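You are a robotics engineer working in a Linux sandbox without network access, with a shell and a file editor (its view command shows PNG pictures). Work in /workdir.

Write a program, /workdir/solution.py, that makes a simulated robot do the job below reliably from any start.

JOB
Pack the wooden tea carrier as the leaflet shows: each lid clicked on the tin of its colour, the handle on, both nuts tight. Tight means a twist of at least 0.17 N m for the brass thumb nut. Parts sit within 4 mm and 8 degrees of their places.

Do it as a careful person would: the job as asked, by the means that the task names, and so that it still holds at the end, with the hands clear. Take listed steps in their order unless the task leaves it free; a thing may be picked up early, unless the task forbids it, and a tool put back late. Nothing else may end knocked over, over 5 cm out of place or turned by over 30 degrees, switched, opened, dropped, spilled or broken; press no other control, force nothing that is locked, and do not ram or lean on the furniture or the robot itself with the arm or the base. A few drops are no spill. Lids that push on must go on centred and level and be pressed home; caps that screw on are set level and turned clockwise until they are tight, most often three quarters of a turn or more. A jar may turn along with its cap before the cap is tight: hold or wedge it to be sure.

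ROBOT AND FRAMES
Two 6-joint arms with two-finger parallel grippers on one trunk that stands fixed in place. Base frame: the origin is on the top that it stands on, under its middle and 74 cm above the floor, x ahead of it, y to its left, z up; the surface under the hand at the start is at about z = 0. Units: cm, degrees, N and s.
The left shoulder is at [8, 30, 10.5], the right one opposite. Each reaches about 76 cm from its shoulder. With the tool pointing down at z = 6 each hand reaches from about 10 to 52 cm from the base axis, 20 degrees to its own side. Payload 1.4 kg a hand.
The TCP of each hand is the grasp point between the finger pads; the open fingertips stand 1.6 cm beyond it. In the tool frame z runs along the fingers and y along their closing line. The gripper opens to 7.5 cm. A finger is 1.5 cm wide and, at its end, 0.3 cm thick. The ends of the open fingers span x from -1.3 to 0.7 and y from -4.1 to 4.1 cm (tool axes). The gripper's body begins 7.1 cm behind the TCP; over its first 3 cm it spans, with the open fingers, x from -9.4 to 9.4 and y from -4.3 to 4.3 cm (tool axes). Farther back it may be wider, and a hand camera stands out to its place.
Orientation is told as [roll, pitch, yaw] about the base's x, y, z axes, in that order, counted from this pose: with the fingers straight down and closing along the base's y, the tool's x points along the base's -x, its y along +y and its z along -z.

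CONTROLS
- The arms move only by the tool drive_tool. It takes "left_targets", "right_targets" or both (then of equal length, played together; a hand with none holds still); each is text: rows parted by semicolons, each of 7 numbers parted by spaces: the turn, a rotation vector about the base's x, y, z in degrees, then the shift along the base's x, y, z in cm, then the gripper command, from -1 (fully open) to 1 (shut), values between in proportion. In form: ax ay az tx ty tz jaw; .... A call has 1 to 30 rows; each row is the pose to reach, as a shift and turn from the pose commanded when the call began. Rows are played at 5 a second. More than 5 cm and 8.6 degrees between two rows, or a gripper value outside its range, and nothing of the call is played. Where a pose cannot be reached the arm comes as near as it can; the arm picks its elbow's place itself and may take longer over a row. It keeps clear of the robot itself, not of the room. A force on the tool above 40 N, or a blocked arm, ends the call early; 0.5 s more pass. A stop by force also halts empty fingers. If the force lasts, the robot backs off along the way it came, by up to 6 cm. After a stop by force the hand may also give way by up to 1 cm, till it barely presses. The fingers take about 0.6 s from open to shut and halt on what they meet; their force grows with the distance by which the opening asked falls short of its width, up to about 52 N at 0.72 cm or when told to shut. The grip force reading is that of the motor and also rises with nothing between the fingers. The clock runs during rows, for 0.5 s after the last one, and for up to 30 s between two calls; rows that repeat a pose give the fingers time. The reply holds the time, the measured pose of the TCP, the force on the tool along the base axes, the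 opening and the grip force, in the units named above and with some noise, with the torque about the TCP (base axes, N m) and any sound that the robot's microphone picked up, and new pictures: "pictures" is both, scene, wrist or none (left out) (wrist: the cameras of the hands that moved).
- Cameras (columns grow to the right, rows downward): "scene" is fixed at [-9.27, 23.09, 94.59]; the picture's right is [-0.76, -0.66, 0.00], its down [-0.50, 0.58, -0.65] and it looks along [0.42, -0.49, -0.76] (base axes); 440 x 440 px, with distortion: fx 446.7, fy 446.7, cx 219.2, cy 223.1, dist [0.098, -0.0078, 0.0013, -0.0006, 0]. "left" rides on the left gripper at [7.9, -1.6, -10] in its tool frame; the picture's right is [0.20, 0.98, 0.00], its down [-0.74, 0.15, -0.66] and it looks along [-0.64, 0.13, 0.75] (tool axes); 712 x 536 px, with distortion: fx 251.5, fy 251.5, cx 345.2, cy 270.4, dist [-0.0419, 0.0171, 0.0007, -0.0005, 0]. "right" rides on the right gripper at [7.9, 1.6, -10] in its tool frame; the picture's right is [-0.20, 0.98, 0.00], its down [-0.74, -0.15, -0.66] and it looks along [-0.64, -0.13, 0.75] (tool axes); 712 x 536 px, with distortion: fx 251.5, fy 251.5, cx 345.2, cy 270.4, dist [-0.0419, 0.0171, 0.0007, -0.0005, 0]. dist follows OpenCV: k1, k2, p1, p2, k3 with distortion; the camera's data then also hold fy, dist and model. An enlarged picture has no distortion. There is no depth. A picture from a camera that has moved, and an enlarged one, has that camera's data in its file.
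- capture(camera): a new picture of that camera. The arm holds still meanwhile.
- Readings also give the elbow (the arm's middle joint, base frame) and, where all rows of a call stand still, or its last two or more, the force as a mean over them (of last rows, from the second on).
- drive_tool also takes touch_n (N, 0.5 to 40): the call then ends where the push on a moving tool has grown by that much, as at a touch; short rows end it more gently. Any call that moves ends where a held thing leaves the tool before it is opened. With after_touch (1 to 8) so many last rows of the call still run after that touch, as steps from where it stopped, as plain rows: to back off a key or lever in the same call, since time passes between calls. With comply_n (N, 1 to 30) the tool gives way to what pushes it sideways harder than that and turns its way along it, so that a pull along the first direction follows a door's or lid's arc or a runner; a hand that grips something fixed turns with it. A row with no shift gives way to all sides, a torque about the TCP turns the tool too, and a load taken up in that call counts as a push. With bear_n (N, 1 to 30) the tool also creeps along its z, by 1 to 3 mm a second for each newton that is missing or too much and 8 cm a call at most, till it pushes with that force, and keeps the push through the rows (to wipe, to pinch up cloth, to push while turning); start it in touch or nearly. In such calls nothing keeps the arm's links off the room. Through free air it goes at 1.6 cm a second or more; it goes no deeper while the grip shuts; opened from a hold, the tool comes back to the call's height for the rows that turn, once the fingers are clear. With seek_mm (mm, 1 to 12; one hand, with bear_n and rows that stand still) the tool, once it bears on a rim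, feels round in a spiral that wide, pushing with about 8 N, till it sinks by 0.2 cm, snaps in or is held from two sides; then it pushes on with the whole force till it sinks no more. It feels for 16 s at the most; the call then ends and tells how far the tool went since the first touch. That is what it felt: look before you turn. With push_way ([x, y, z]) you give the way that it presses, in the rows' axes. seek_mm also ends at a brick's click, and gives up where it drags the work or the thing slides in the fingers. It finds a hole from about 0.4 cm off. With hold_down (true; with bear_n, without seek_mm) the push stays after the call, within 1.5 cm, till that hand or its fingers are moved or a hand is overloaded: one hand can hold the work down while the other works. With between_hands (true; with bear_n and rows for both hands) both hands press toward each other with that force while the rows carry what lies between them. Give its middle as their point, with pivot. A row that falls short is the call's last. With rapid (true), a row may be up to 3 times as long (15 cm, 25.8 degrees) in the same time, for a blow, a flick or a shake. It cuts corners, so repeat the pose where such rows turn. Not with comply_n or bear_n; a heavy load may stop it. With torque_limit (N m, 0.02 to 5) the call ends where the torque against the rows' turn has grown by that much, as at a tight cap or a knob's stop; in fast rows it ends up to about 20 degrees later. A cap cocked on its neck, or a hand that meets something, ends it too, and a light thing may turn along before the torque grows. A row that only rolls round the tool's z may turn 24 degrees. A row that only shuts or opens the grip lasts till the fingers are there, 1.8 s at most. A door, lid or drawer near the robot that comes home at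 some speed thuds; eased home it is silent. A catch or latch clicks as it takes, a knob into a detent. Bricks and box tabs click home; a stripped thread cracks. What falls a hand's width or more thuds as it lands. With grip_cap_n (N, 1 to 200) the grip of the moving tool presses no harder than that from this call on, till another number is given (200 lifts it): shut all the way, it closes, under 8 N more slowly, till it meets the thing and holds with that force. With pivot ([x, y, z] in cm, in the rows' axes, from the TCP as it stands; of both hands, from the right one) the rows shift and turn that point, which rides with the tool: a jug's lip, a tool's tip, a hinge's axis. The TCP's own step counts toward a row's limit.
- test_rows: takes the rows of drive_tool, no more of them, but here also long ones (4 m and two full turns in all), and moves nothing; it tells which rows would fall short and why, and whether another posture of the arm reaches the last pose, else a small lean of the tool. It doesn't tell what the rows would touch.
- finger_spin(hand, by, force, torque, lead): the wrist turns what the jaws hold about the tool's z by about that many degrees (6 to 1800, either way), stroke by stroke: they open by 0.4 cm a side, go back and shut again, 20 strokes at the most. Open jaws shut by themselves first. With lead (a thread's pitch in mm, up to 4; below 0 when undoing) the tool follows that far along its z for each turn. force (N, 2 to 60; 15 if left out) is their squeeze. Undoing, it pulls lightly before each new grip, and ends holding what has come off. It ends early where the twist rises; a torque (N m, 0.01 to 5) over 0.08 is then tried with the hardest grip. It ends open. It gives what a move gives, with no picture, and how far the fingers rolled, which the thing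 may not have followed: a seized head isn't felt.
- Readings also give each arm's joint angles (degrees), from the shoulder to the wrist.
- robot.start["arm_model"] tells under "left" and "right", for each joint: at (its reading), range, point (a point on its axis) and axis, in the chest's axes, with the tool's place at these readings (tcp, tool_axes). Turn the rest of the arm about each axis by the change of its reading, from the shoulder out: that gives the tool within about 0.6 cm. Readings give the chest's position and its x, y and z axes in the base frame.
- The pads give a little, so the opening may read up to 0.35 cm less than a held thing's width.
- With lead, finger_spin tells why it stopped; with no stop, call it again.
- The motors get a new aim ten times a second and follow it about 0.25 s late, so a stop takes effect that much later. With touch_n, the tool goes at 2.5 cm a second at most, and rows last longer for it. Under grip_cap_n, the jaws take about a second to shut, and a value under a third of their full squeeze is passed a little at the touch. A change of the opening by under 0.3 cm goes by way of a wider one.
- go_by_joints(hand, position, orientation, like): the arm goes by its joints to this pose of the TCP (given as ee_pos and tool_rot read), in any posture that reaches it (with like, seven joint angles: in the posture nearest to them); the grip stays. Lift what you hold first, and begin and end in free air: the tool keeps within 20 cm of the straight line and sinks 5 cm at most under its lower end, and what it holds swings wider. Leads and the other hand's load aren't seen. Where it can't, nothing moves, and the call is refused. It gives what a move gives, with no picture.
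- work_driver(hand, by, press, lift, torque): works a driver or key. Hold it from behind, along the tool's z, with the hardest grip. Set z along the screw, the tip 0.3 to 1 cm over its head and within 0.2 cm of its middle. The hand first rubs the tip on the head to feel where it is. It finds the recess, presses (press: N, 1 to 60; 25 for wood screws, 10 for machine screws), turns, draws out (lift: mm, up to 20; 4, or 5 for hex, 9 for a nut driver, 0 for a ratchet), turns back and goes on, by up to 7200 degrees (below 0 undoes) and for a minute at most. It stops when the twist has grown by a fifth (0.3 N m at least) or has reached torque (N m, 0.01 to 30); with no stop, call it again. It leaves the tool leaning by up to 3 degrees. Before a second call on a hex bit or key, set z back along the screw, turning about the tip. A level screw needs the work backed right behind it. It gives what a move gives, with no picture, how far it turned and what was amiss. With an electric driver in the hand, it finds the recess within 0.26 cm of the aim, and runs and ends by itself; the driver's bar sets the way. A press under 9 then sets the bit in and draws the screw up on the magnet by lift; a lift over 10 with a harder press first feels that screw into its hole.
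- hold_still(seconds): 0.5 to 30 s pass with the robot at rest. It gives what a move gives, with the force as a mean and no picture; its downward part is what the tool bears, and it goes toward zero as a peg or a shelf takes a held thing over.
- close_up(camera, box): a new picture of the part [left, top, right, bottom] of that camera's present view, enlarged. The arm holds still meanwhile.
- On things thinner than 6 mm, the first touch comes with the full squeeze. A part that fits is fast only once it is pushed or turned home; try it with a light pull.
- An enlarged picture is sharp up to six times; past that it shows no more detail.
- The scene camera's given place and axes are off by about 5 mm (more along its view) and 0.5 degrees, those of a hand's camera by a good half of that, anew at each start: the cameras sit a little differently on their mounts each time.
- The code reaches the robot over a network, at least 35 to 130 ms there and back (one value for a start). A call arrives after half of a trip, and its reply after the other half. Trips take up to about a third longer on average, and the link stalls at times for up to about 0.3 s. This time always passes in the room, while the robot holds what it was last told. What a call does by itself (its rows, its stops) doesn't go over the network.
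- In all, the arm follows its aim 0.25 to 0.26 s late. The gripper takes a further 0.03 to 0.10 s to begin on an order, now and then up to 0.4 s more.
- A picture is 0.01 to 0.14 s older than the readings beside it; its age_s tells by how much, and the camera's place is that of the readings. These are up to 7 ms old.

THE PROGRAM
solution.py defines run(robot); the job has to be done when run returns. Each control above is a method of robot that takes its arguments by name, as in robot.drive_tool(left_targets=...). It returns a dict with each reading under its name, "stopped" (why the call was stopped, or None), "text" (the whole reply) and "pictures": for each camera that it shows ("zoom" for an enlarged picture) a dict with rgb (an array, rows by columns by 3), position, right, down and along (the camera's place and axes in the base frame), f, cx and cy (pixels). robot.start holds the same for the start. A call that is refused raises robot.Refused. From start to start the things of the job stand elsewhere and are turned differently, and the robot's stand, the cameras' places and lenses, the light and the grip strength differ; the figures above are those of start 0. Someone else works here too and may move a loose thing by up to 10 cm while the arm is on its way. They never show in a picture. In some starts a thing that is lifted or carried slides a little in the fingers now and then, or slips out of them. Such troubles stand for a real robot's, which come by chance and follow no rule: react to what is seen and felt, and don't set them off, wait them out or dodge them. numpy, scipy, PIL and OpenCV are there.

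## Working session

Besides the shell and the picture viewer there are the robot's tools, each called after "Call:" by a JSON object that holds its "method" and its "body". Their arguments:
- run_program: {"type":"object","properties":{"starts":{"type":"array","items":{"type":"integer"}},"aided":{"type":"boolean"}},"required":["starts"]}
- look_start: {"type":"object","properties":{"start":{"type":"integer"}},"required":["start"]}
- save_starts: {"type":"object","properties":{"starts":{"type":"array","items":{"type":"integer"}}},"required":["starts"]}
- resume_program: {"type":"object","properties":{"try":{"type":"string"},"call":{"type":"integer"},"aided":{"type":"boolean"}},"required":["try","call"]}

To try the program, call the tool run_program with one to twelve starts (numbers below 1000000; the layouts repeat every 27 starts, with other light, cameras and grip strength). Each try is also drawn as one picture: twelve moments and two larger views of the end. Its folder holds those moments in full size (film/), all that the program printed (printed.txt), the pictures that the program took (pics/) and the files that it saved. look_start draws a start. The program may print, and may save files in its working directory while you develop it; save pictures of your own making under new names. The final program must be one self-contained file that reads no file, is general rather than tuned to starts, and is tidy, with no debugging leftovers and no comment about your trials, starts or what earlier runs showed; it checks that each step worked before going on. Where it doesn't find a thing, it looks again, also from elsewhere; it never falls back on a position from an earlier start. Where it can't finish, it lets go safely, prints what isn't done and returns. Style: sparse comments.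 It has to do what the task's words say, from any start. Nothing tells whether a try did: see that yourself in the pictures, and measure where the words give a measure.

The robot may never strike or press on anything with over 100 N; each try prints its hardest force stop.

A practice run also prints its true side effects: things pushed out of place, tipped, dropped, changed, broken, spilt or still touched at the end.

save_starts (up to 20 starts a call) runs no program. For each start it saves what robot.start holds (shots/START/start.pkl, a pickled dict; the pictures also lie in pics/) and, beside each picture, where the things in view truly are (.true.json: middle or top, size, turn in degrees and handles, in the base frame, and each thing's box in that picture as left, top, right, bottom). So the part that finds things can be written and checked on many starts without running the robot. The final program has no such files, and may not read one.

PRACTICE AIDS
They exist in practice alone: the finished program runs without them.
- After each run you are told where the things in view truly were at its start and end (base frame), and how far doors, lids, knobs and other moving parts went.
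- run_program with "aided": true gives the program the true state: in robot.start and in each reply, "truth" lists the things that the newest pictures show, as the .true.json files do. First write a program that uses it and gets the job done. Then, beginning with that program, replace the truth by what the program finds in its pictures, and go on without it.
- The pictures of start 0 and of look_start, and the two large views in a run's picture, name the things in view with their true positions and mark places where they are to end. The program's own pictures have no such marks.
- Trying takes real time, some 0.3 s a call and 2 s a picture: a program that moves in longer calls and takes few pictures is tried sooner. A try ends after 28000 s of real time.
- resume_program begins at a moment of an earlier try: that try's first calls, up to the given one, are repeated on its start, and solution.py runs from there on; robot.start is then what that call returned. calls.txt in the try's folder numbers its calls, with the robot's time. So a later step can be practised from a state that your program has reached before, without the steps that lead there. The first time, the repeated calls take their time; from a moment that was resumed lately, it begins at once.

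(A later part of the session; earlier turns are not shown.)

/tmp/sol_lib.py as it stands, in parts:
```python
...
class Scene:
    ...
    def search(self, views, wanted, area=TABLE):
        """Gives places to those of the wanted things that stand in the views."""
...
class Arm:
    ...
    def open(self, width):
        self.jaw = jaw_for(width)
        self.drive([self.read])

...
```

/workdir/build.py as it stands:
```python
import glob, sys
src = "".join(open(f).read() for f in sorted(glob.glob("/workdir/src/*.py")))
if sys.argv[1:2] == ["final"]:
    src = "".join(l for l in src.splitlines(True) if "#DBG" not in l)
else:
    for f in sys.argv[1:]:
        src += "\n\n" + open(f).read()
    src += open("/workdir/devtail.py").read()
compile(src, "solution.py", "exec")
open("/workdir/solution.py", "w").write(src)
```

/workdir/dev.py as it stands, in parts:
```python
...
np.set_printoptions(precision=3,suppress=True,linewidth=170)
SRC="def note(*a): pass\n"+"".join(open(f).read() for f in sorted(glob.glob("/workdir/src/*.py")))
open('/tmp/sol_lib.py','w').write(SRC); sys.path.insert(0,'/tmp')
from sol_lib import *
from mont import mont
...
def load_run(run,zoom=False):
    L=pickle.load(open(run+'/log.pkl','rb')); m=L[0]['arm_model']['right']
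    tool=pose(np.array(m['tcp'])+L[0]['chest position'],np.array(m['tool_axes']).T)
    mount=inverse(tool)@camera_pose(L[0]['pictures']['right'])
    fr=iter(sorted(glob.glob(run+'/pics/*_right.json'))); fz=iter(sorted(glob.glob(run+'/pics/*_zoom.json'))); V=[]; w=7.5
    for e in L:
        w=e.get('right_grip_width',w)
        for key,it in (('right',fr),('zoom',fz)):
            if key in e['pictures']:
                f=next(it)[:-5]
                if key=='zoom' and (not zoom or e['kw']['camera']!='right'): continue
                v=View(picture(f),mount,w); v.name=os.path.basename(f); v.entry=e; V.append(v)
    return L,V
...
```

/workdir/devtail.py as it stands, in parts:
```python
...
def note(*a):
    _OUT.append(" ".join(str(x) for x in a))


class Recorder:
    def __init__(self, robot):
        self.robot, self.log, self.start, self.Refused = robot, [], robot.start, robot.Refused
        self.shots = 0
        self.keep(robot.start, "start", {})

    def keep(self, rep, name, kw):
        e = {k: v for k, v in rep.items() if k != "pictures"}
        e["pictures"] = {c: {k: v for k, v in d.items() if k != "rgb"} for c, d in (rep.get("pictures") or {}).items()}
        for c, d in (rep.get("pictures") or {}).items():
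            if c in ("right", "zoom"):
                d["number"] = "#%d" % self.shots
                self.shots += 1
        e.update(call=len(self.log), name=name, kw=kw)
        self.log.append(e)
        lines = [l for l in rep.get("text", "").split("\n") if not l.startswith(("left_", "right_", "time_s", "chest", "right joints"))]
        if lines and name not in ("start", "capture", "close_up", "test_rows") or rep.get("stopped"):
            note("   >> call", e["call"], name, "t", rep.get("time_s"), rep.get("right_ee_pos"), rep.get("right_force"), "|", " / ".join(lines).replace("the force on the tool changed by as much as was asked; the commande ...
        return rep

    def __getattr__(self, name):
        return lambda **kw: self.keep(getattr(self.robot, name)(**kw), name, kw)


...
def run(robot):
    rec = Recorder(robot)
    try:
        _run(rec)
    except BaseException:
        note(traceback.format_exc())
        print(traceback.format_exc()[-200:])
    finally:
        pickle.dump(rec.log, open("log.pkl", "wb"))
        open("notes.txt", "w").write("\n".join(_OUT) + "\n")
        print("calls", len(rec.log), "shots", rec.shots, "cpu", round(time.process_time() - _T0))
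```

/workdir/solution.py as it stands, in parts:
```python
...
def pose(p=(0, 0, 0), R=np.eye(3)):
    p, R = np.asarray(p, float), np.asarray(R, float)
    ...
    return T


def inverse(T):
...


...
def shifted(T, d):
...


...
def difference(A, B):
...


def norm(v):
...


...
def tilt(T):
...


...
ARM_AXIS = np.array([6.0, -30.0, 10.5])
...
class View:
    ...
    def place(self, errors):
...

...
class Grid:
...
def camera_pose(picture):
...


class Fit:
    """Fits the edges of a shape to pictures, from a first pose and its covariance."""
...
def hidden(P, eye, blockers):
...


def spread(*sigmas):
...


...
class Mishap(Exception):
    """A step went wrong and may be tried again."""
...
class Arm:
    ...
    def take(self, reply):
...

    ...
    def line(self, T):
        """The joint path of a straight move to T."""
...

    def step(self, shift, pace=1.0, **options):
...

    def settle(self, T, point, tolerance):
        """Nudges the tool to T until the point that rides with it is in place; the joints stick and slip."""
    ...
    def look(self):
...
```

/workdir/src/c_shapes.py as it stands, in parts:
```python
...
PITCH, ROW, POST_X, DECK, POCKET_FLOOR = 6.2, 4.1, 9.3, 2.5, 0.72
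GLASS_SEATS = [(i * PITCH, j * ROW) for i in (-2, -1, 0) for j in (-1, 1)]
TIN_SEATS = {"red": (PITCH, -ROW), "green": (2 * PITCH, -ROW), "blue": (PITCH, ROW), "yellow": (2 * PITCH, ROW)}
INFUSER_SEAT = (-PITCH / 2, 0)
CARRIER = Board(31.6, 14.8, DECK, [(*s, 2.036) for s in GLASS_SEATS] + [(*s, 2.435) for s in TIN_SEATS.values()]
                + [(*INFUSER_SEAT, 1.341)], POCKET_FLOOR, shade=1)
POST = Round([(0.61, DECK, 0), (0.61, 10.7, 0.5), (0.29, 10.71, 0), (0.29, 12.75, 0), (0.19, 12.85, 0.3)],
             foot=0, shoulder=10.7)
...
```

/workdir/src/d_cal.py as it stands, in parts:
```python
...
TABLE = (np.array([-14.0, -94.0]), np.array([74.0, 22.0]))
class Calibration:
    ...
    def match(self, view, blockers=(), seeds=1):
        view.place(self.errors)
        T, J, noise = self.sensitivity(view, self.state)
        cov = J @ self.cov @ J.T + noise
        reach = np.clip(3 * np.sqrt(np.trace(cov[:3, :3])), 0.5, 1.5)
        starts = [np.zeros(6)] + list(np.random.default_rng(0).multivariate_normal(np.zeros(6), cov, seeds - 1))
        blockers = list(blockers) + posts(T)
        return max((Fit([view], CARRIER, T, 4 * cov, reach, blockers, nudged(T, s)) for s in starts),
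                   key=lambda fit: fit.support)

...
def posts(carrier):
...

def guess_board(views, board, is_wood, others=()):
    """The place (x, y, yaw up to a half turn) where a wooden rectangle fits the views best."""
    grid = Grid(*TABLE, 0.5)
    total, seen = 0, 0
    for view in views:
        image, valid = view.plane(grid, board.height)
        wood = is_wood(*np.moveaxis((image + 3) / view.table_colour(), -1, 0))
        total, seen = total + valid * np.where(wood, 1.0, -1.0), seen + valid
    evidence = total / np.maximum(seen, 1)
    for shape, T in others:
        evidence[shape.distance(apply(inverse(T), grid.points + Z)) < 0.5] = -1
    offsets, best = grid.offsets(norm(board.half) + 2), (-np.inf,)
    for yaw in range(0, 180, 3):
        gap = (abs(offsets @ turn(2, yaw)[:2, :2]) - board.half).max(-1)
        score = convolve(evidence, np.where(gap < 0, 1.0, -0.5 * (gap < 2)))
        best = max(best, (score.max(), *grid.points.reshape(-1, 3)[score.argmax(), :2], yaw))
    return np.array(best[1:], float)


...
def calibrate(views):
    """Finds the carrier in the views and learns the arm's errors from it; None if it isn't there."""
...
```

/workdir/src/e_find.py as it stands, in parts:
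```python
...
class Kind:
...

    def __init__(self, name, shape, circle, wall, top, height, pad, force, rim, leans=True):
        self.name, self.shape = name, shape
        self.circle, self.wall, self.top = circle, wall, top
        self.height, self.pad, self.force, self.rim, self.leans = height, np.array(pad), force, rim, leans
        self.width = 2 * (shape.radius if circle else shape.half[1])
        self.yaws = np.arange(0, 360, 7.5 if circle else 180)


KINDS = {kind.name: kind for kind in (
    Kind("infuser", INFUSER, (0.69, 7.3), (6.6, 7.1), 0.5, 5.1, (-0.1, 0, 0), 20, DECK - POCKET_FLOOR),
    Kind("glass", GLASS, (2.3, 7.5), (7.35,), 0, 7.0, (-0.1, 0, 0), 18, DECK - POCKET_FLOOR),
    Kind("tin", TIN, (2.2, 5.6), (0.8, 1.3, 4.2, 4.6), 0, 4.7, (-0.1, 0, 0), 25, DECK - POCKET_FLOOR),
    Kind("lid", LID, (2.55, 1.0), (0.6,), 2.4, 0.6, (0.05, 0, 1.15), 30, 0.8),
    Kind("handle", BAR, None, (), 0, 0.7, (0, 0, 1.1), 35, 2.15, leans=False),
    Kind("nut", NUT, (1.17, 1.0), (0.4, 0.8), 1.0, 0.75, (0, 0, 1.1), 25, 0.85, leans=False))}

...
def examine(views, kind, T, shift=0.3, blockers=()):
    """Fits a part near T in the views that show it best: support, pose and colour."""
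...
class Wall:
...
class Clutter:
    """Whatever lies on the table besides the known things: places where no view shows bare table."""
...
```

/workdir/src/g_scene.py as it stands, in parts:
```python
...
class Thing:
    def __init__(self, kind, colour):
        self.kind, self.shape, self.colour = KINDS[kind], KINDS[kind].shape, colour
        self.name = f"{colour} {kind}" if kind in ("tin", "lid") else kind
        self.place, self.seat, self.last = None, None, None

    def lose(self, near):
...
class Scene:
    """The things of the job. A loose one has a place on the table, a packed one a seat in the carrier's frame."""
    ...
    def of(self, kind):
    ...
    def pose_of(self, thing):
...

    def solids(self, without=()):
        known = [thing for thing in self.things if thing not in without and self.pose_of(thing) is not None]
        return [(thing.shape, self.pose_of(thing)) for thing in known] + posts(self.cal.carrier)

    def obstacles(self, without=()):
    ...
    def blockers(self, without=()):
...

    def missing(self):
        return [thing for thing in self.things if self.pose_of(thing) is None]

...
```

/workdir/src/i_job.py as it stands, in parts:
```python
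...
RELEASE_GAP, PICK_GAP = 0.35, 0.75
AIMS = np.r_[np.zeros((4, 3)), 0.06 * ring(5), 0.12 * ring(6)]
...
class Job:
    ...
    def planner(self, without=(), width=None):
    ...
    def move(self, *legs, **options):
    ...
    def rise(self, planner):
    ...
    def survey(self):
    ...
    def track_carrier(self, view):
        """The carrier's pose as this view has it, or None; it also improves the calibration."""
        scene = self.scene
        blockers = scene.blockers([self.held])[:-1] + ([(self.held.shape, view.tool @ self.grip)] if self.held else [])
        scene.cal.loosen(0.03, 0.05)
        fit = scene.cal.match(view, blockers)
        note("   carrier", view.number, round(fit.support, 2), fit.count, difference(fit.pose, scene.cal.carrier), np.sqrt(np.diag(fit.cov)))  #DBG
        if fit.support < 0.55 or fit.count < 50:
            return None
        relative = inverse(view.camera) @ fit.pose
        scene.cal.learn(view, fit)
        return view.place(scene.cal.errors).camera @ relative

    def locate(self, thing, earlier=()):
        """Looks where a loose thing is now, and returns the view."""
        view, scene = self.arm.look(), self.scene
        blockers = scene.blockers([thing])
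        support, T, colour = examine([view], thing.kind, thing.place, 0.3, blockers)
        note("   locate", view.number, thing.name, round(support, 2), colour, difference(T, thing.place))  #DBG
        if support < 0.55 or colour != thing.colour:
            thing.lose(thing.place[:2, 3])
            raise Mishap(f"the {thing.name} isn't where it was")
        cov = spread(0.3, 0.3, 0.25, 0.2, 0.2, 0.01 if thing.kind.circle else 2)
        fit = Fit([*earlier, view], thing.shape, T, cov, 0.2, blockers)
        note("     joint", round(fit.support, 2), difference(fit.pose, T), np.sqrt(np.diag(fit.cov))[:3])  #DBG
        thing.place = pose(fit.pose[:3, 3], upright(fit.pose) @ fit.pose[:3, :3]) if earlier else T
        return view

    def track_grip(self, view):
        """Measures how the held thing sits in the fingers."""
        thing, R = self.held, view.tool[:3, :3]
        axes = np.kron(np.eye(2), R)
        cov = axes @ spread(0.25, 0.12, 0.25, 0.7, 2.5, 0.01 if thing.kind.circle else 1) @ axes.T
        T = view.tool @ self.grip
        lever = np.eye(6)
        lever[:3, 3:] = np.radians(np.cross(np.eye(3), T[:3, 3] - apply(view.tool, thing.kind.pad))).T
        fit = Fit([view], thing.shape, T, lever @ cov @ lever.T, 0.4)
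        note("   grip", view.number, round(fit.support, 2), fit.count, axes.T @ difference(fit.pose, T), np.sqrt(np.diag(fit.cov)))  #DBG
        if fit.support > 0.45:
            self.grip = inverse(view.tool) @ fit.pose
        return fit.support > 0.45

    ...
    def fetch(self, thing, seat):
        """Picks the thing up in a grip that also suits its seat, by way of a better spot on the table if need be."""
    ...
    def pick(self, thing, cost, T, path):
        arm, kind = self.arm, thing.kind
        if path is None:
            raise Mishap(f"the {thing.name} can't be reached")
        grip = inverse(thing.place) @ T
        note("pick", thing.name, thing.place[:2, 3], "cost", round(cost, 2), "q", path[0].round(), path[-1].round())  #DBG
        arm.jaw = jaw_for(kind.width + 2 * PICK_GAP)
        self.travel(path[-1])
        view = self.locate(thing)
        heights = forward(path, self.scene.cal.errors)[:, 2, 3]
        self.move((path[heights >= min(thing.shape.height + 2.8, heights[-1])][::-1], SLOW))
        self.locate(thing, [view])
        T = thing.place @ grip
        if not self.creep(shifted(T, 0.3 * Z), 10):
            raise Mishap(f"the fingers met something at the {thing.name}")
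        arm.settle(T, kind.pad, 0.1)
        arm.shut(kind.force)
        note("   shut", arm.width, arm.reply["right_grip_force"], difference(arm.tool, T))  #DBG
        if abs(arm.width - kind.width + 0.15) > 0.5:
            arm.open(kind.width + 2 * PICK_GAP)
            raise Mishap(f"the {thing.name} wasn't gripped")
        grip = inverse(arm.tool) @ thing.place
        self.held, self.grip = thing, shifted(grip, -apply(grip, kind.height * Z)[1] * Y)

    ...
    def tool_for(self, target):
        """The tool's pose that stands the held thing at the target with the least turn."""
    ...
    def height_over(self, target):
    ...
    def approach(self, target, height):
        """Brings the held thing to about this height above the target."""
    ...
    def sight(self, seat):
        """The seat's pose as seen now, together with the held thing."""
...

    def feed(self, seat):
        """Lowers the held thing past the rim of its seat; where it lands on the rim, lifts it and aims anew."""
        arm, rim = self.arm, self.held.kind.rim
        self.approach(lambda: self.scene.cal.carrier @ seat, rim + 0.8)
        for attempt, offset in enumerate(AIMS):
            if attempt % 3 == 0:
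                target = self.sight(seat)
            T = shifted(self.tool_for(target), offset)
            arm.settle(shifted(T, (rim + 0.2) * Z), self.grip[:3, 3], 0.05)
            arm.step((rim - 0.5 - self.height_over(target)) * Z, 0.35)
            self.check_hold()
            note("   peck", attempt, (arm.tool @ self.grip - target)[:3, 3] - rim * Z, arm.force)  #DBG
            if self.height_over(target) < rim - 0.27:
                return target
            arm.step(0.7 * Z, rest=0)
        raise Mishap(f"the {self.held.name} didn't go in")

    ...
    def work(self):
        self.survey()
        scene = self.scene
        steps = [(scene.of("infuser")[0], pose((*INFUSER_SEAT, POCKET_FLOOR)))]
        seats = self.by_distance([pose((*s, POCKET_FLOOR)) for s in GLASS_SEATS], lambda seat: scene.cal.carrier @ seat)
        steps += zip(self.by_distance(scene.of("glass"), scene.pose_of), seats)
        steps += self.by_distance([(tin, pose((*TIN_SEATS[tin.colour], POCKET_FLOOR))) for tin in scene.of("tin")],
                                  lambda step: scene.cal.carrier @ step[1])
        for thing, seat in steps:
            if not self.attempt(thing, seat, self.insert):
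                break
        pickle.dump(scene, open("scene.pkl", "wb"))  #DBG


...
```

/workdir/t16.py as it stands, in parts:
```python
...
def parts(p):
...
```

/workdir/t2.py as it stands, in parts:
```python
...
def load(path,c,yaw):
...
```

View /workdir/v/a.png

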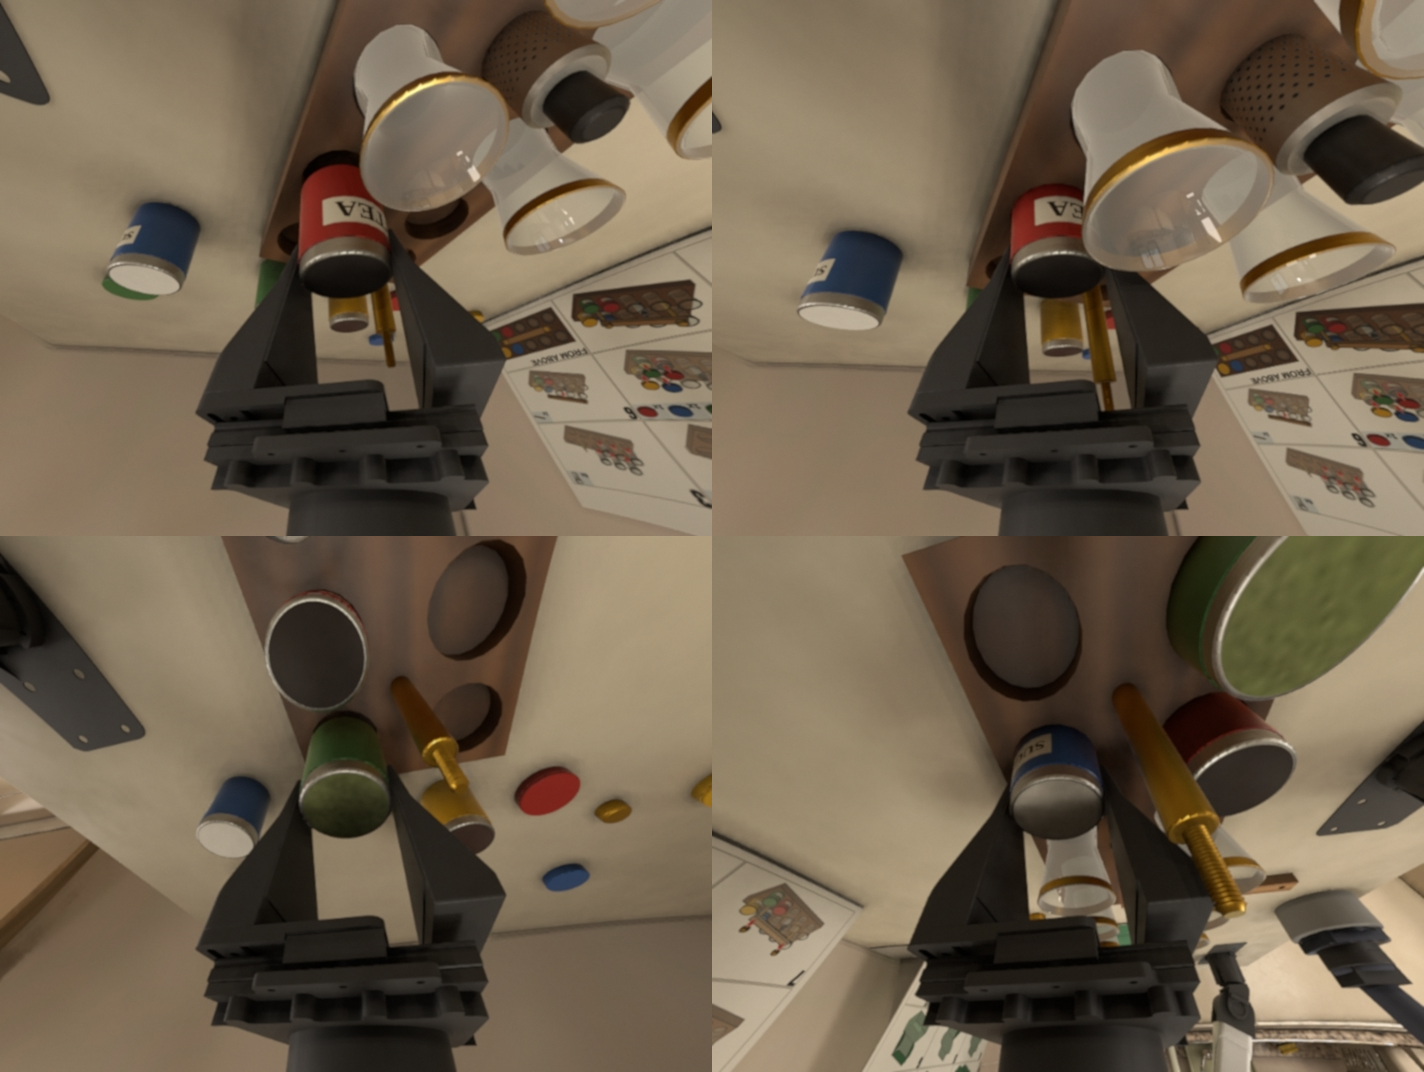

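```bash
cd /workdir && python3 - <<'EOF'
import glob,re
for f in sorted(glob.glob('runs/013*/notes.txt')):
    L=open(f).read().split('\n')
    for i,l in enumerate(L):
        if l.startswith('   shut'):
            j=[k for k in range(i) if 'joint' in L[k]][-2:]; p=[k for k in range(i) if L[k].startswith('pick')][-1]
            g=next(k for k in range(i,len(L)) if L[k].startswith('   grip'))
            num=lambda s:[float(x) for x in re.search(r'\[(.*?)\]',s).group(1).split()]
            q=re.findall(r'\[(.*?)\]',L[p])[1]
            print(f[12:19],L[p][5:16],'%-32s'%q,'joint dz',num(L[j[0]])[2],num(L[j[1]])[2],'grip',num(L[g])[:3],num(L[g])[4])
EOF
```

```text
rt1/not infuser [ 5 -28.  48.  54.  54.  91.   1.    joint dz 0.01 0.13 grip [-0.08, 0.01, -0.11] -1.34
rt1/not glass [ 39. -5. 24. 88. 68. 90.  3.          joint dz -0.06 0.0 grip [0.26, -0.12, 0.14] 1.65
rt1/not glass [ 41. 11. 24. 86. 63. 90. 11.          joint dz -0.03 -0.02 grip [0.07, 0.11, -0.1] 0.28
rt1/not glass [38.0  40.  43.  57.  80.  89. -13.    joint dz 0.18 0.01 grip [0.09, -0.03, -0.19] 0.14
rt1/not glass [ 48. -0. 44. 57. 79. 89. 52.          joint dz -0.01 0.09 grip [0.1, 0.02, -0.07] 0.33
rt1/not glass [ 48.  21.  43.  57.  79.  89. -77.    joint dz -0.22 -0.06 grip [0.2, 0.15, 0.05] 1.74
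rt14/no infuser [ 4 -19.  33.  78.  66.  90.  30.    joint dz -0.23 -0.21 grip [-0.02, -0.05, -0.08] 0.07
rt2/not infuser [ 5 -6. 55. 40. 69. 92.  7.          joint dz -0.26 -0.17 grip [-0.01, 0.03, -0.2] 0.2
rt2/not glass [ 43.  17.  38.  66.  78.  89. -14.    joint dz -0.12 -0.14 grip [0.17, -0.12, -0.22] 0.48
rt2/not glass [ 47. -10.  40.  63.  74.  90.   3.    joint dz -0.05 -0.2 grip [0.14, 0.09, -0.26] 0.4
rt2/not glass [ 48. -2. 41. 62. 80. 90. 57.          joint dz -0.21 -0.11 grip [-0.04, -0.02, -0.06] 0.59
rt2/not glass [ 55. -15.  43.  58.  57.  90.  -1.    joint dz -0.04 -0.01 grip [0.18, -0.02, -0.22] 0.51
rt2/not glass [ 59.  4. 52. 43. 63. 91.  3.          joint dz 0.06 0.08 grip [0.09, 0.11, -0.02] 0.81
rt2/not glass [ 56. 20. 52. 43. 64. 91.  3.          joint dz 0.13 0.1 grip [0.11, 0.03, -0.04] 0.49
rt2/not red tin [ 3 -53.  55.  40.  74.  77. -45.    joint dz -0.03 0.13 grip [0.07, -0.02, -0.21] -0.31
rt2/not green tin [ -44.  15. 105.  62.  90. -23.    joint dz 0.1 0.11 grip [-0.05, -0.03, 0.11] 0.76
rt2/not blue tin [  -62. -11. 131.  56.  90.  -3.    joint dz -0.38 -0.2 grip [0.02, 0.01, -0.26] -0.42
rt5/not infuser [ 4 -47.  51.  55.  32.  88.  -1.    joint dz 0.13 -0.14 grip [-0.21, -0.03, -0.13] 0.14
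rt5/not infuser [ 1 -80.  26.  89.  65.  89.   3.    joint dz -0.16 -0.18 grip [-0.08, 0.09, -0.21] -0.74
rt5/not glass [ 22. -57.  16.  98.  66.  89.   3.    joint dz -0.21 -0.12 grip [0.02, 0.09, -0.18] 0.11
rt5/not glass [29.4 47. 21. 91. 62. 89.  3.          joint dz 0.03 0.07 grip [0.09, 0.03, 0.02] 0.12
rt5/not glass [ 46. -10.  43.  58.  79.  89.  -9.    joint dz -0.16 -0.1 grip [0.11, 0.01, -0.17] 0.04
rt5/not glass [ 48. -2. 43. 57. 79. 89. 43.          joint dz -0.22 -0.14 grip [-0.04, 0.02, -0.21] 0.02
rt5/not glass [ 45. -17.  42.  58.  79.  89. -62.    joint dz -0.16 -0.12 grip [0.14, 0.0, -0.21] 0.16
rt5/not glass [ 57. -2. 46. 53. 56. 88. -2.          joint dz 0.08 0.12 grip [0.05, -0.04, 0.05] 0.09
```

```bash
cd /workdir && python3 - <<'EOF'
s=open('src/d_cal.py').read()
s=s.replace('''        blockers = list(blockers) + posts(T)
        return max((Fit([view], CARRIER, T,''','''        return max((Fit([view], Frame(), T,''')
s=s.replace('''def guess_board(''','''class Frame:
    """The carrier's tray and posts as one shape to fit."""

    def edges(self, eye):
        tray = CARRIER.edges(eye)
        seen = ~hidden(tray[0], eye, posts(pose()))
        sets = [[column[seen] for column in tray]]
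        for _, T in posts(pose()):
            P, *rest = POST.edges(eye - T[:3, 3])
            sets.append([P + T[:3, 3], *rest])
        return tuple(np.concatenate(column) for column in zip(*sets))


def guess_board(''')
open('src/d_cal.py','w').write(s)

s=open('src/g_scene.py').read()
s=s.replace('''    def solids(self, without=()):
        known = [thing for thing in self.things if thing not in without and self.pose_of(thing) is not None]
        return [(thing.shape, self.pose_of(thing)) for thing in known] + posts(self.cal.carrier)
''','''    def parts(self, without=()):
        return [(t.shape, self.pose_of(t)) for t in self.things if t not in without and self.pose_of(t) is not None]

    def solids(self, without=()):
        return self.parts(without) + posts(self.cal.carrier)
''')
s=s.replace('''    def missing(self):''','''    def free_seats(self, thing):
        seats = [pose((*spot, thing.kind.level)) for spot in SEATS.get(thing.kind.name) or [TIN_SEATS[thing.colour]]]
        taken = [other.seat[:2, 3] for other in self.of(thing.kind.name) if other.seat is not None and other is not thing]
        return [seat for seat in seats if all(norm(seat[:2, 3] - spot) > 1 for spot in taken)]

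    def missing(self):''')
s=s.replace('''        self.place, self.seat, self.last = None, None, None
''','''        self.place, self.seat, self.last, self.done = None, None, None, False
''')
open('src/g_scene.py','w').write(s)

s=open('src/c_shapes.py').read()
s=s.replace('''GLASS_SEATS = [(i * PITCH, j * ROW) for i in (-2, -1, 0) for j in (-1, 1)]
''','''SEATS = {"infuser": [(-PITCH / 2, 0)], "glass": [(i * PITCH, j * ROW) for i in (-2, -1, 0) for j in (-1, 1)],
         "handle": [(0, 0)], "nut": [(-POST_X, 0), (POST_X, 0)]}
''').replace('''INFUSER_SEAT = (-PITCH / 2, 0)
''','').replace("for s in GLASS_SEATS]",'for s in SEATS["glass"]]').replace("(*INFUSER_SEAT, 1.341)",'(*SEATS["infuser"][0], 1.341)')
open('src/c_shapes.py','w').write(s)

s=open('src/e_find.py').read()
s=s.replace("height, pad, force, rim, leans=True):","height, pad, force, level, rim, leans=True):")
s=s.replace('''        self.height, self.pad, self.force, self.rim, self.leans = height, np.array(pad), force, rim, leans
''','''        self.height, self.pad, self.force, self.leans = height, np.array(pad), force, leans
        self.level, self.rim = level, rim - level
''')
s=s.replace("DECK - POCKET_FLOOR)","POCKET_FLOOR, DECK)").replace("30, 0.8)","30, 5.6, 6.42)").replace("35, 2.15,","35, 10.7, 12.85,").replace("25, 0.85,","25, 12.0, 12.85,")
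open('src/e_find.py','w').write(s)

s=open('src/i_job.py').read()
s=s.replace("blockers = scene.blockers([self.held])[:-1] +","blockers = scene.parts([self.held]) +")
a=s.index("    def locate(self"); b=s.index("    def track_grip(self")
s=s[:a]+'''    def locate(self, thing):
        """Looks where a loose thing is now."""
        view, T = self.arm.look(), thing.place
        for _ in range(3):
            before = T
            support, T, colour = examine([view], thing.kind, T, 0.3, self.scene.blockers([thing]))
            note("   locate", view.number, thing.name, round(support, 2), colour, difference(T, thing.place))  #DBG
            if norm(difference(T, before)[:2]) < 0.15:
                break
        if support < 0.45:
            thing.lose(thing.place[:2, 3])
            raise Mishap(f"the {thing.name} isn't where it was")
        thing.place = T

'''+s[b:]
s=s.replace("        view = self.locate(thing)\n","        self.locate(thing)\n").replace("self.locate(thing, [view])","self.locate(thing)")
a=s.index("    def feed(self")
s=s[:a]+'''    def feed(self, seat, floor):
        """Lowers the held thing in short steps to this height over its seat; where it catches, lifts it and aims anew."""
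        arm, level = self.arm, self.held.kind.rim + 0.2
        self.approach(lambda: self.scene.cal.carrier @ seat, level + 0.6)
        for attempt, offset in enumerate(AIMS):
            if attempt % 3 == 0:
                target = self.sight(seat)
            arm.settle(shifted(self.tool_for(target), offset + level * Z), self.grip[:3, 3], 0.05)
            asked = height = self.height_over(target)
            while asked > floor + 0.01 and height - asked < 0.3:
                drop = min(0.7, asked - floor)
                self.move((arm.line(shifted(arm.tool, -drop * Z)), 0.4), rest=0)
                asked, height = asked - drop, self.height_over(target)
                note("   peck", attempt, round(asked, 2), (arm.tool @ self.grip - target)[:3, 3], arm.force)  #DBG
            if height < floor + 0.25:
                return target
            level = height + 0.25
            arm.step((level - asked) * Z, rest=0)
        raise Mishap(f"the {self.held.name} didn't go in")

    def insert(self, seat):
        thing = self.held
        self.feed(seat, 0.05)
        target = self.sight(seat)
        note("   inserted", (self.arm.tool @ self.grip - target)[:3, 3], tilt(self.arm.tool @ self.grip), self.arm.force)  #DBG
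        if self.height_over(target) > 0.45:
            raise Mishap(f"the {thing.name} didn't go down")
        thing.seat = seat
        self.release()
        self.inspect(thing)
        thing.done = True

    def inspect(self, thing):
        view = self.arm.look()
        seen = self.track_carrier(view)
        T = (self.scene.cal.carrier if seen is None else seen) @ thing.seat
        fit = Fit([view], thing.shape, T, spread(.15, .15, .3, 1.5, 1.5, .01), 0.3, self.scene.solids([thing]) + [(CARRIER, self.scene.cal.carrier)])
        note("   seated", view.number, round(fit.support, 2), fit.count, difference(fit.pose, T))  #DBG

    def cap(self, seat):
        arm, thing = self.arm, self.held
        target = self.feed(seat, 0.4)
        for _ in range(9):
            arm.step(-0.25 * Z, 0.25)
            note("   press", (arm.tool @ self.grip - target)[:3, 3], tilt(arm.tool @ self.grip), arm.force, arm.width)  #DBG
            if arm.stopped or "click" in arm.reply["text"] or arm.force[2] > 28:
                break
        target = self.sight(seat)
        note("   pressed", (arm.tool @ self.grip - target)[:3, 3], tilt(arm.tool @ self.grip), arm.force)  #DBG
        arm.step(0.25 * _ * Z)
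        thing.seat = seat
        self.release()
        self.inspect(thing)
        thing.done = True

    def release(self):
        thing, self.held = self.held, None
        self.arm.open(self.arm.width + 0.15 + 2 * RELEASE_GAP)
        self.rise(self.planner([thing]))

    # ------------------------------------------------------------ the order of work

    def next_step(self, kind):
        """The thing and seat of this kind to do next: tight seats near the arm first, and near things."""
        scene = self.scene

        def cost(step):
            thing, seat = step
            near = 70 if thing.place is None else norm(thing.place[:2, 3] - ARM_AXIS[:2])
            return thing is not self.held, norm((scene.cal.carrier @ seat)[:2, 3] - ARM_AXIS[:2]) + near / 10

        return min(((t, seat) for t in scene.of(kind) if not t.done for seat in scene.free_seats(t)), key=cost, default=None)

    def pack(self):
        for kind, put in (("infuser", self.insert), ("glass", self.insert), ("tin", self.insert), ("lid", self.cap)):
            mishaps = 0
            while step := self.next_step(kind):
                thing, seat = step
                checkpoint(self)  #DBG
                try:
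                    if self.held is not thing:
                        self.fetch(thing, seat)
                    put(seat)
                except Mishap as mishap:
                    print(mishap)
                    note("MISHAP", mishap)  #DBG
                    mishaps += 1
                    if mishaps > 4:
                        return
        checkpoint(self)  #DBG


def run(robot):
    job = Job(robot)
    job.survey()
    job.pack()
'''
open('src/i_job.py','w').write(s)

s=open('devtail.py').read()
s=s.replace('''class Recorder:''','''_CKPT, _BASE = [], [0]


def checkpoint(job):
    sc = job.scene
    _CKPT.append(dict(call=_BASE[0] + len(job.arm.robot.log) - 1, state=sc.cal.state.copy(), cov=sc.cal.cov.copy(), mount=job.arm.mount,
        things=[{k: v for k, v in vars(t).items() if k not in ("kind", "shape")} for t in sc.things],
        walls=[(w.point, w.normal) for w, _ in sc.walls], gap=np.uint8(np.clip(sc.clutter[0][0].gap * 20, 0, 255)), jaw=job.arm.jaw,
        held=job.held and sc.things.index(job.held), grip=job.grip, done=sum(t.done for t in sc.things)))
    note("CHECKPOINT", len(_CKPT) - 1, "call", _CKPT[-1]["call"], "done", _CKPT[-1]["done"])


def restore(robot, c):
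    job = Job.__new__(Job); sc = job.scene = Scene(); arm = job.arm = Arm.__new__(Arm)
    sc.cal.state, sc.cal.cov = c["state"], c["cov"]
    for t, d in zip(sc.things, c["things"]): vars(t).update(d)
    sc.walls = [(Wall(*w), pose()) for w in c["walls"]]
    cl = Clutter.__new__(Clutter); cl.grid, cl.gap = Grid(*TABLE, 0.4), np.float32(c["gap"]) / 20; sc.clutter = [(cl, pose())]
    job.held, job.grip = (None if c["held"] is None else sc.things[c["held"]]), c["grip"]
    arm.robot, arm.scene, arm.mount, arm.jaw, arm.heard = robot, sc, c["mount"], c["jaw"], set()
    arm.take(robot.hold_still(seconds=0.5)); _BASE[0] = c["call"]
    robot.log[0]["mount"] = c["mount"]
    return job


class Recorder:''')
s=s.replace('''        pickle.dump(rec.log''','''        pickle.dump(_CKPT, open("ckpt.pkl", "wb"))
        pickle.dump(rec.log''')
open('devtail.py','w').write(s)

open('build.py','w').write('''import glob, sys, pickle, zlib, base64
src = "".join(open(f).read() for f in sorted(glob.glob("/workdir/src/*.py")))
args = sys.argv[1:]
if args[:1] == ["final"]:
    src = "".join(l for l in src.splitlines(True) if "#DBG" not in l)
else:
    if args[:1] == ["resume"]:
        c = pickle.load(open(args[1] + "/ckpt.pkl", "rb"))[int(args[2])]; args = args[3:]
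        print("resume at call", c["call"], "done", c["done"])
        src += "\\n\\nimport zlib, base64, pickle\\nSAVED = pickle.loads(zlib.decompress(base64.b64decode(%r)))\\n" % base64.b64encode(zlib.compress(pickle.dumps(c)))
        src += "\\n\\ndef run(robot):\\n    restore(robot, SAVED).pack()\\n"
    for f in args:
        src += "\\n\\n" + open(f).read()
    src += open("/workdir/devtail.py").read()
compile(src, "solution.py", "exec")
open("/workdir/solution.py", "w").write(src)
''')
s=open('dev.py').read()
s=s.replace('''    L=pickle.load(open(run+'/log.pkl','rb')); m=L[0]['arm_model']['right']
    tool=pose(np.array(m['tcp'])+L[0]['chest position'],np.array(m['tool_axes']).T)
    mount=inverse(tool)@camera_pose(L[0]['pictures']['right'])
''','''    L=pickle.load(open(run+'/log.pkl','rb'))
    if 'mount' in L[0]: mount=L[0]['mount']
    else:
        m=L[0]['arm_model']['right']
        tool=pose(np.array(m['tcp'])+L[0]['chest position'],np.array(m['tool_axes']).T)
        mount=inverse(tool)@camera_pose(L[0]['pictures']['right'])
''').replace('SRC="def note(*a): pass\\n"','SRC="def note(*a): pass\\ndef checkpoint(*a): pass\\n"')
open('dev.py','w').write(s)
EOF
cat > t21.py <<'EOF'
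from dev import *
for run in sorted(glob.glob('runs/006*'))+['runs/004_start2']:
    L,V=load_run(run); V=V[1:]; old=pickle.load(open(run+'/scene.pkl','rb')).cal
    t=time.time(); cal=calibrate(V[:5]+V[10:13]+V[8:10]); t=time.time()-t
    print(run,round(t,1),(cal.state-old.state)[[1,2,3,4,5,12,13,14,22,23,24]],[round(cal.match(v).support,2) for v in V[:5]])
EOF
python3 t21.py; python3 build.py
```

```text
runs/006_start1 5.9 [ 0.175 -0.063 -0.026  0.056  0.075  0.032 -0.059  0.015  0.014 -0.02  -0.108] [np.float64(0.99), np.float64(0.98), np.float64(0.92), np.float64(0.94), np.float64(0.97)]
runs/006_start12 4.9 [-0.057  0.262 -0.152  0.04  -0.005  0.1   -0.111  0.094  0.03   0.019 -0.015] [0.0, np.float64(0.99), np.float64(0.92), np.float64(0.93), np.float64(0.93)]
runs/006_start14 5.7 [ 0.027 -0.096  0.073  0.019  0.026  0.067  0.051 -0.03  -0.004  0.012 -0.057] [0.0, np.float64(1.0), np.float64(0.95), np.float64(0.93), np.float64(0.93)]
runs/006_start15 6.1 [ 0.107  0.208 -0.183 -0.014 -0.002  0.024 -0.005  0.059  0.01   0.007 -0.002] [np.float64(0.95), np.float64(0.95), np.float64(0.97), np.float64(0.95), np.float64(0.97)]
runs/006_start22 4.2 [ 0.037  0.07  -0.059  0.043  0.03   0.026 -0.052  0.031  0.014 -0.011 -0.029] [0.0, np.float64(0.93), np.float64(0.92), np.float64(0.94), np.float64(0.94)]
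runs/006_start23 5.3 [ 0.011  0.316 -0.21  -0.078 -0.053 -0.035  0.036  0.128  0.009  0.013  0.067] [np.float64(1.0), np.float64(0.96), np.float64(0.91), np.float64(0.95), np.float64(0.96)]
runs/006_start4 5.5 [ 0.034  0.073 -0.064 -0.021 -0.011 -0.021 -0.019  0.042  0.004 -0.002  0.017] [np.float64(0.92), np.float64(0.99), np.float64(0.94), np.float64(0.92), np.float64(0.97)]
runs/006_start5 4.9 [ 0.108 -0.074  0.015  0.042  0.054 -0.011  0.002  0.013  0.003 -0.022 -0.066] [np.float64(0.98), np.float64(0.95), np.float64(0.92), np.float64(0.94), np.float64(0.96)]
runs/004_start2 6.0 [-0.127 -0.329  0.297  0.042  0.028  0.067  0.018 -0.117 -0.008 -0.011 -0.053] [np.float64(0.93), np.float64(0.89), np.float64(0.94), np.float64(0.93), np.float64(0.9)]
```

Call:
{"method": "run_program", "body": {"starts": [2,5,14,12], "aided": true}}

```text
start 2: the program ran to its end; ended at 0 s after 0 calls; force stops 0; side effects: none; picture: runs/014_start2/film.png
truly, at the start (base frame, cm): wooden tea carrier middle [29.0, -30.5, 6.5], turned -90.0 degrees; tea glass middle [47.3, -27.5, 3.8], turned -167.0 degrees; tea glass middle [58.3, -26.2, 3.8], turned -85.0 degrees; tea glass middle [46.7, -37.5, 3.8], turned -101.0 degrees; tea glass middle [42.9, -19.5, 3.8], turned 81.0 degrees; tea glass middle [54.5, -43.5, 3.8], turned 37.0 degrees; tea glass middle [55.4, -12.3, 3.8], turned 80.0 degrees; red tin middle [36.2, -70.0, 2.9], turned -135.0 degrees; blue tin middle [14.2, -47.4, 2.9], turned -105.0 degrees; green tin middle [24.7, -51.3, 2.9], turned 35.0 degrees; yellow tin middle [33.0, -51.8, 2.9], turned -9.0 degrees; tea infuser middle [56.5, -35.5, 3.9], turned 162.0 degrees; wooden handle bar middle [18.7, -11.0, 0.7], turned 179.0 degrees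; red lid middle [42.4, -52.8, 0.6], turned -9.0 degrees; blue lid middle [49.8, -69.7, 0.6], turned -30.0 degrees; green lid middle [9.9, -59.6, 0.6], turned -125.0 degrees
truly, at the end (base frame, cm): wooden tea carrier middle [29.0, -30.5, 6.5], turned -90.0 degrees; tea glass middle [47.3, -27.5, 3.8], turned -167.0 degrees; tea glass middle [58.3, -26.2, 3.8], turned -85.0 degrees; tea glass middle [46.7, -37.5, 3.8], turned -101.0 degrees; tea glass middle [42.9, -19.5, 3.8], turned 81.0 degrees; tea glass middle [54.5, -43.5, 3.8], turned 37.0 degrees; tea glass middle [55.4, -12.3, 3.8], turned 80.0 degrees; red tin middle [36.2, -70.0, 2.9], turned -135.0 degrees; blue tin middle [14.2, -47.4, 2.9], turned -105.0 degrees; green tin middle [24.7, -51.3, 2.9], turned 35.0 degrees; yellow tin middle [33.0, -51.8, 2.9], turned -9.0 degrees; tea infuser middle [56.5, -35.5, 3.9], turned 162.0 degrees; wooden handle bar middle [18.7, -11.0, 0.7], turned 179.0 degrees; red lid middle [42.4, -52.8, 0.6], turned -9.0 degrees; blue lid middle [49.8, -69.7, 0.6], turned -30.0 degrees; green lid middle [9.9, -59.6, 0.6], turned -125.0 degrees
N_SEATS), ("lid", TIN_SEATS), ("glass", ["yellow"] * len(GLASS_SEATS)),
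                                                                       ^^^^^^^^^^^
NameError: name 'GLASS_SEATS' is not defined

calls 1 shots 1 cpu 0

start 5: the program ran to its end; ended at 0 s after 0 calls; force stops 0; side effects: none; picture: runs/014_start5/film.png
truly, at the start (base frame, cm): wooden tea carrier middle [22.1, -31.4, 6.5], turned 92.0 degrees; tea glass middle [58.0, -31.8, 3.8], turned 149.0 degrees; tea glass middle [22.5, -54.8, 3.8], turned -7.0 degrees; tea glass middle [48.3, -28.4, 3.8], turned -55.0 degrees; tea glass middle [29.6, -4.4, 3.8], turned -87.0 degrees; tea glass middle [46.2, -46.0, 3.8], turned -79.0 degrees; tea glass middle [46.4, -37.3, 3.8], turned -54.0 degrees; red tin middle [58.3, -53.1, 2.9], turned 73.0 degrees; blue tin middle [35.7, -29.4, 2.9], turned -148.0 degrees; green tin middle [31.5, -74.0, 2.9], turned -101.0 degrees; yellow tin middle [9.2, -52.7, 2.9], turned 53.0 degrees; tea infuser middle [48.0, -73.5, 3.9], turned 60.0 degrees; wooden handle bar middle [38.8, -11.0, 0.7], turned -5.0 degrees; red lid middle [46.7, -56.0, 0.6], turned 160.0 degrees; blue lid middle [23.9, -65.3, 0.6], turned 166.0 degrees; green lid middle [38.8, -45.3, 0.6], turned 179.0 degrees
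truly, at the end (base frame, cm): wooden tea carrier middle [22.1, -31.4, 6.5], turned 92.0 degrees; tea glass middle [58.0, -31.8, 3.8], turned 149.0 degrees; tea glass middle [22.5, -54.8, 3.8], turned -7.0 degrees; tea glass middle [48.3, -28.4, 3.8], turned -55.0 degrees; tea glass middle [29.6, -4.4, 3.8], turned -87.0 degrees; tea glass middle [46.2, -46.0, 3.8], turned -79.0 degrees; tea glass middle [46.4, -37.3, 3.8], turned -54.0 degrees; red tin middle [58.3, -53.1, 2.9], turned 73.0 degrees; blue tin middle [35.7, -29.4, 2.9], turned -148.0 degrees; green tin middle [31.5, -74.0, 2.9], turned -101.0 degrees; yellow tin middle [9.2, -52.7, 2.9], turned 53.0 degrees; tea infuser middle [48.0, -73.5, 3.9], turned 60.0 degrees; wooden handle bar middle [38.8, -11.0, 0.7], turned -5.0 degrees; red lid middle [46.7, -56.0, 0.6], turned 160.0 degrees; blue lid middle [23.9, -65.3, 0.6], turned 166.0 degrees; green lid middle [38.8, -45.3, 0.6], turned 179.0 degrees
N_SEATS), ("lid", TIN_SEATS), ("glass", ["yellow"] * len(GLASS_SEATS)),
                                                                       ^^^^^^^^^^^
NameError: name 'GLASS_SEATS' is not defined

calls 1 shots 1 cpu 0

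start 14: the program ran to its end; ended at 0 s after 0 calls; force stops 0; side effects: none; picture: runs/014_start14/film.png
truly, at the start (base frame, cm): wooden tea carrier middle [20.9, -15.4, 6.5], turned 86.0 degrees; tea glass middle [57.2, -21.8, 3.8], turned -4.0 degrees; tea glass middle [57.4, 6.2, 3.8], turned -44.0 degrees; tea glass middle [40.3, -21.7, 3.8], turned 63.0 degrees; tea glass middle [52.1, -1.8, 3.8], turned 5.0 degrees; tea glass middle [51.5, -10.0, 3.8], turned -119.0 degrees; tea glass middle [50.0, -34.6, 3.8], turned -118.0 degrees; red tin middle [31.0, -57.1, 2.9], turned 145.0 degrees; blue tin middle [54.5, -59.0, 2.9], turned 25.0 degrees; green tin middle [29.9, -37.6, 2.9], turned 140.0 degrees; yellow tin middle [23.1, -59.7, 2.9], turned -82.0 degrees; tea infuser middle [42.8, -39.9, 3.9], turned 39.0 degrees; wooden handle bar middle [40.1, -5.9, 0.7], turned 118.0 degrees; red lid middle [53.8, -48.9, 0.6], turned 123.0 degrees; blue lid middle [11.6, -53.2, 0.6], turned 132.0 degrees; green lid middle [44.6, -59.4, 0.6], turned 67.0 degrees
truly, at the end (base frame, cm): wooden tea carrier middle [20.9, -15.4, 6.5], turned 86.0 degrees; tea glass middle [57.2, -21.8, 3.8], turned -4.0 degrees; tea glass middle [57.4, 6.2, 3.8], turned -44.0 degrees; tea glass middle [40.3, -21.7, 3.8], turned 63.0 degrees; tea glass middle [52.1, -1.8, 3.8], turned 5.0 degrees; tea glass middle [51.5, -10.0, 3.8], turned -119.0 degrees; tea glass middle [50.0, -34.6, 3.8], turned -118.0 degrees; red tin middle [31.0, -57.1, 2.9], turned 145.0 degrees; blue tin middle [54.5, -59.0, 2.9], turned 25.0 degrees; green tin middle [29.9, -37.6, 2.9], turned 140.0 degrees; yellow tin middle [23.1, -59.7, 2.9], turned -82.0 degrees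; tea infuser middle [42.8, -39.9, 3.9], turned 39.0 degrees; wooden handle bar middle [40.1, -5.9, 0.7], turned 118.0 degrees; red lid middle [53.8, -48.9, 0.6], turned 123.0 degrees; blue lid middle [11.6, -53.2, 0.6], turned 132.0 degrees; green lid middle [44.6, -59.4, 0.6], turned 67.0 degrees
N_SEATS), ("lid", TIN_SEATS), ("glass", ["yellow"] * len(GLASS_SEATS)),
                                                                       ^^^^^^^^^^^
NameError: name 'GLASS_SEATS' is not defined

calls 1 shots 1 cpu 0

start 12: the program ran to its end; ended at 0 s after 0 calls; force stops 0; side effects: none; picture: runs/014_start12/film.png
truly, at the start (base frame, cm): wooden tea carrier middle [19.3, -20.7, 6.5], turned -90.0 degrees; tea glass middle [39.7, -4.8, 3.8], turned 37.0 degrees; tea glass middle [32.7, -30.1, 3.8], turned -169.0 degrees; tea glass middle [35.3, -42.4, 3.8], turned -139.0 degrees; tea glass middle [31.2, -22.2, 3.8], turned -78.0 degrees; tea glass middle [48.9, -14.2, 3.8], turned 39.0 degrees; tea glass middle [45.4, -25.6, 3.8], turned -150.0 degrees; red tin middle [20.4, -42.1, 2.9], turned 23.0 degrees; blue tin middle [5.5, -45.7, 2.9], turned 61.0 degrees; green tin middle [33.5, -61.4, 2.9], turned 78.0 degrees; yellow tin middle [15.5, -52.6, 2.9], turned -6.0 degrees; tea infuser middle [46.8, -33.5, 3.9], turned 24.0 degrees; wooden handle bar middle [17.1, -0.5, 0.7], turned -1.0 degrees; red lid middle [48.8, -40.7, 0.6], turned -121.0 degrees; blue lid middle [48.8, -51.7, 0.6], turned -128.0 degrees; green lid middle [40.2, -13.7, 0.6], turned 24.0 degrees
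truly, at the end (base frame, cm): wooden tea carrier middle [19.3, -20.7, 6.5], turned -90.0 degrees; tea glass middle [39.7, -4.8, 3.8], turned 37.0 degrees; tea glass middle [32.7, -30.1, 3.8], turned -169.0 degrees; tea glass middle [35.3, -42.4, 3.8], turned -139.0 degrees; tea glass middle [31.2, -22.2, 3.8], turned -78.0 degrees; tea glass middle [48.9, -14.2, 3.8], turned 39.0 degrees; tea glass middle [45.4, -25.6, 3.8], turned -150.0 degrees; red tin middle [20.4, -42.1, 2.9], turned 23.0 degrees; blue tin middle [5.5, -45.7, 2.9], turned 61.0 degrees; green tin middle [33.5, -61.4, 2.9], turned 78.0 degrees; yellow tin middle [15.5, -52.6, 2.9], turned -6.0 degrees; tea infuser middle [46.8, -33.5, 3.9], turned 24.0 degrees; wooden handle bar middle [17.1, -0.5, 0.7], turned -1.0 degrees; red lid middle [48.8, -40.7, 0.6], turned -121.0 degrees; blue lid middle [48.8, -51.7, 0.6], turned -128.0 degrees; green lid middle [40.2, -13.7, 0.6], turned 24.0 degrees
N_SEATS), ("lid", TIN_SEATS), ("glass", ["yellow"] * len(GLASS_SEATS)),
                                                                       ^^^^^^^^^^^
NameError: name 'GLASS_SEATS' is not defined

calls 1 shots 1 cpu 0
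```

```bash
cd /workdir; for r in runs/014*; do echo $r; grep -e MISHAP -e ">>" $r/notes.txt | cut -c1-220 | head -20; done
```

```text
runs/014_start12
runs/014_start14
runs/014_start2
runs/014_start5
```

```bash
cd /workdir && sed -i 's/len(GLASS_SEATS)/len(SEATS["glass"])/' src/g_scene.py && cat >> build.py <<'EOF'

import ast, builtins, dis, types, collections
code = compile(src, "solution.py", "exec"); ns = {"__name__": "x"}; exec(code, ns); used = collections.Counter()
def walk(c):
    for i in dis.get_instructions(c):
        if i.opname in ("LOAD_GLOBAL", "LOAD_NAME"): used[i.argval] += 1
        if i.opname == "LOAD_GLOBAL" and i.argval not in ns and not hasattr(builtins, i.argval): print("UNDEFINED", i.argval, c.co_name)
    for k in c.co_consts:
        if isinstance(k, types.CodeType): walk(k)
walk(code)
tree = ast.parse(src); known = {n.name for n in ast.walk(tree) if isinstance(n, ast.FunctionDef)}
known |= {n.attr for n in ast.walk(tree) if isinstance(n, ast.Attribute) and isinstance(n.ctx, ast.Store)}
known |= {n.id for n in ast.walk(tree) if isinstance(n, ast.Name) and isinstance(n.ctx, ast.Store)}
for n in ast.walk(tree):
    if isinstance(n, ast.Attribute) and n.attr not in known:
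        base = n.value.id if isinstance(n.value, ast.Name) else n.value.attr if isinstance(n.value, ast.Attribute) else ""
        if base in ("self", "arm", "scene", "kind", "thing", "cal", "view", "planner", "job", "held"): print("UNKNOWN", base, n.attr, n.lineno)
if args[:1] == ["final"]:
    attrs = {n.attr for n in ast.walk(tree) if isinstance(n, ast.Attribute) and isinstance(n.ctx, ast.Load)}
    print("unused:", [k for k in ns if not used[k] and not k.startswith("__") and k != "run"],
          [n.name for c in tree.body if isinstance(c, ast.ClassDef) for n in c.body if isinstance(n, ast.FunctionDef) and n.name not in attrs and n.name[0] != "_"])
EOF
python3 build.py
```

```text
(no output)
```

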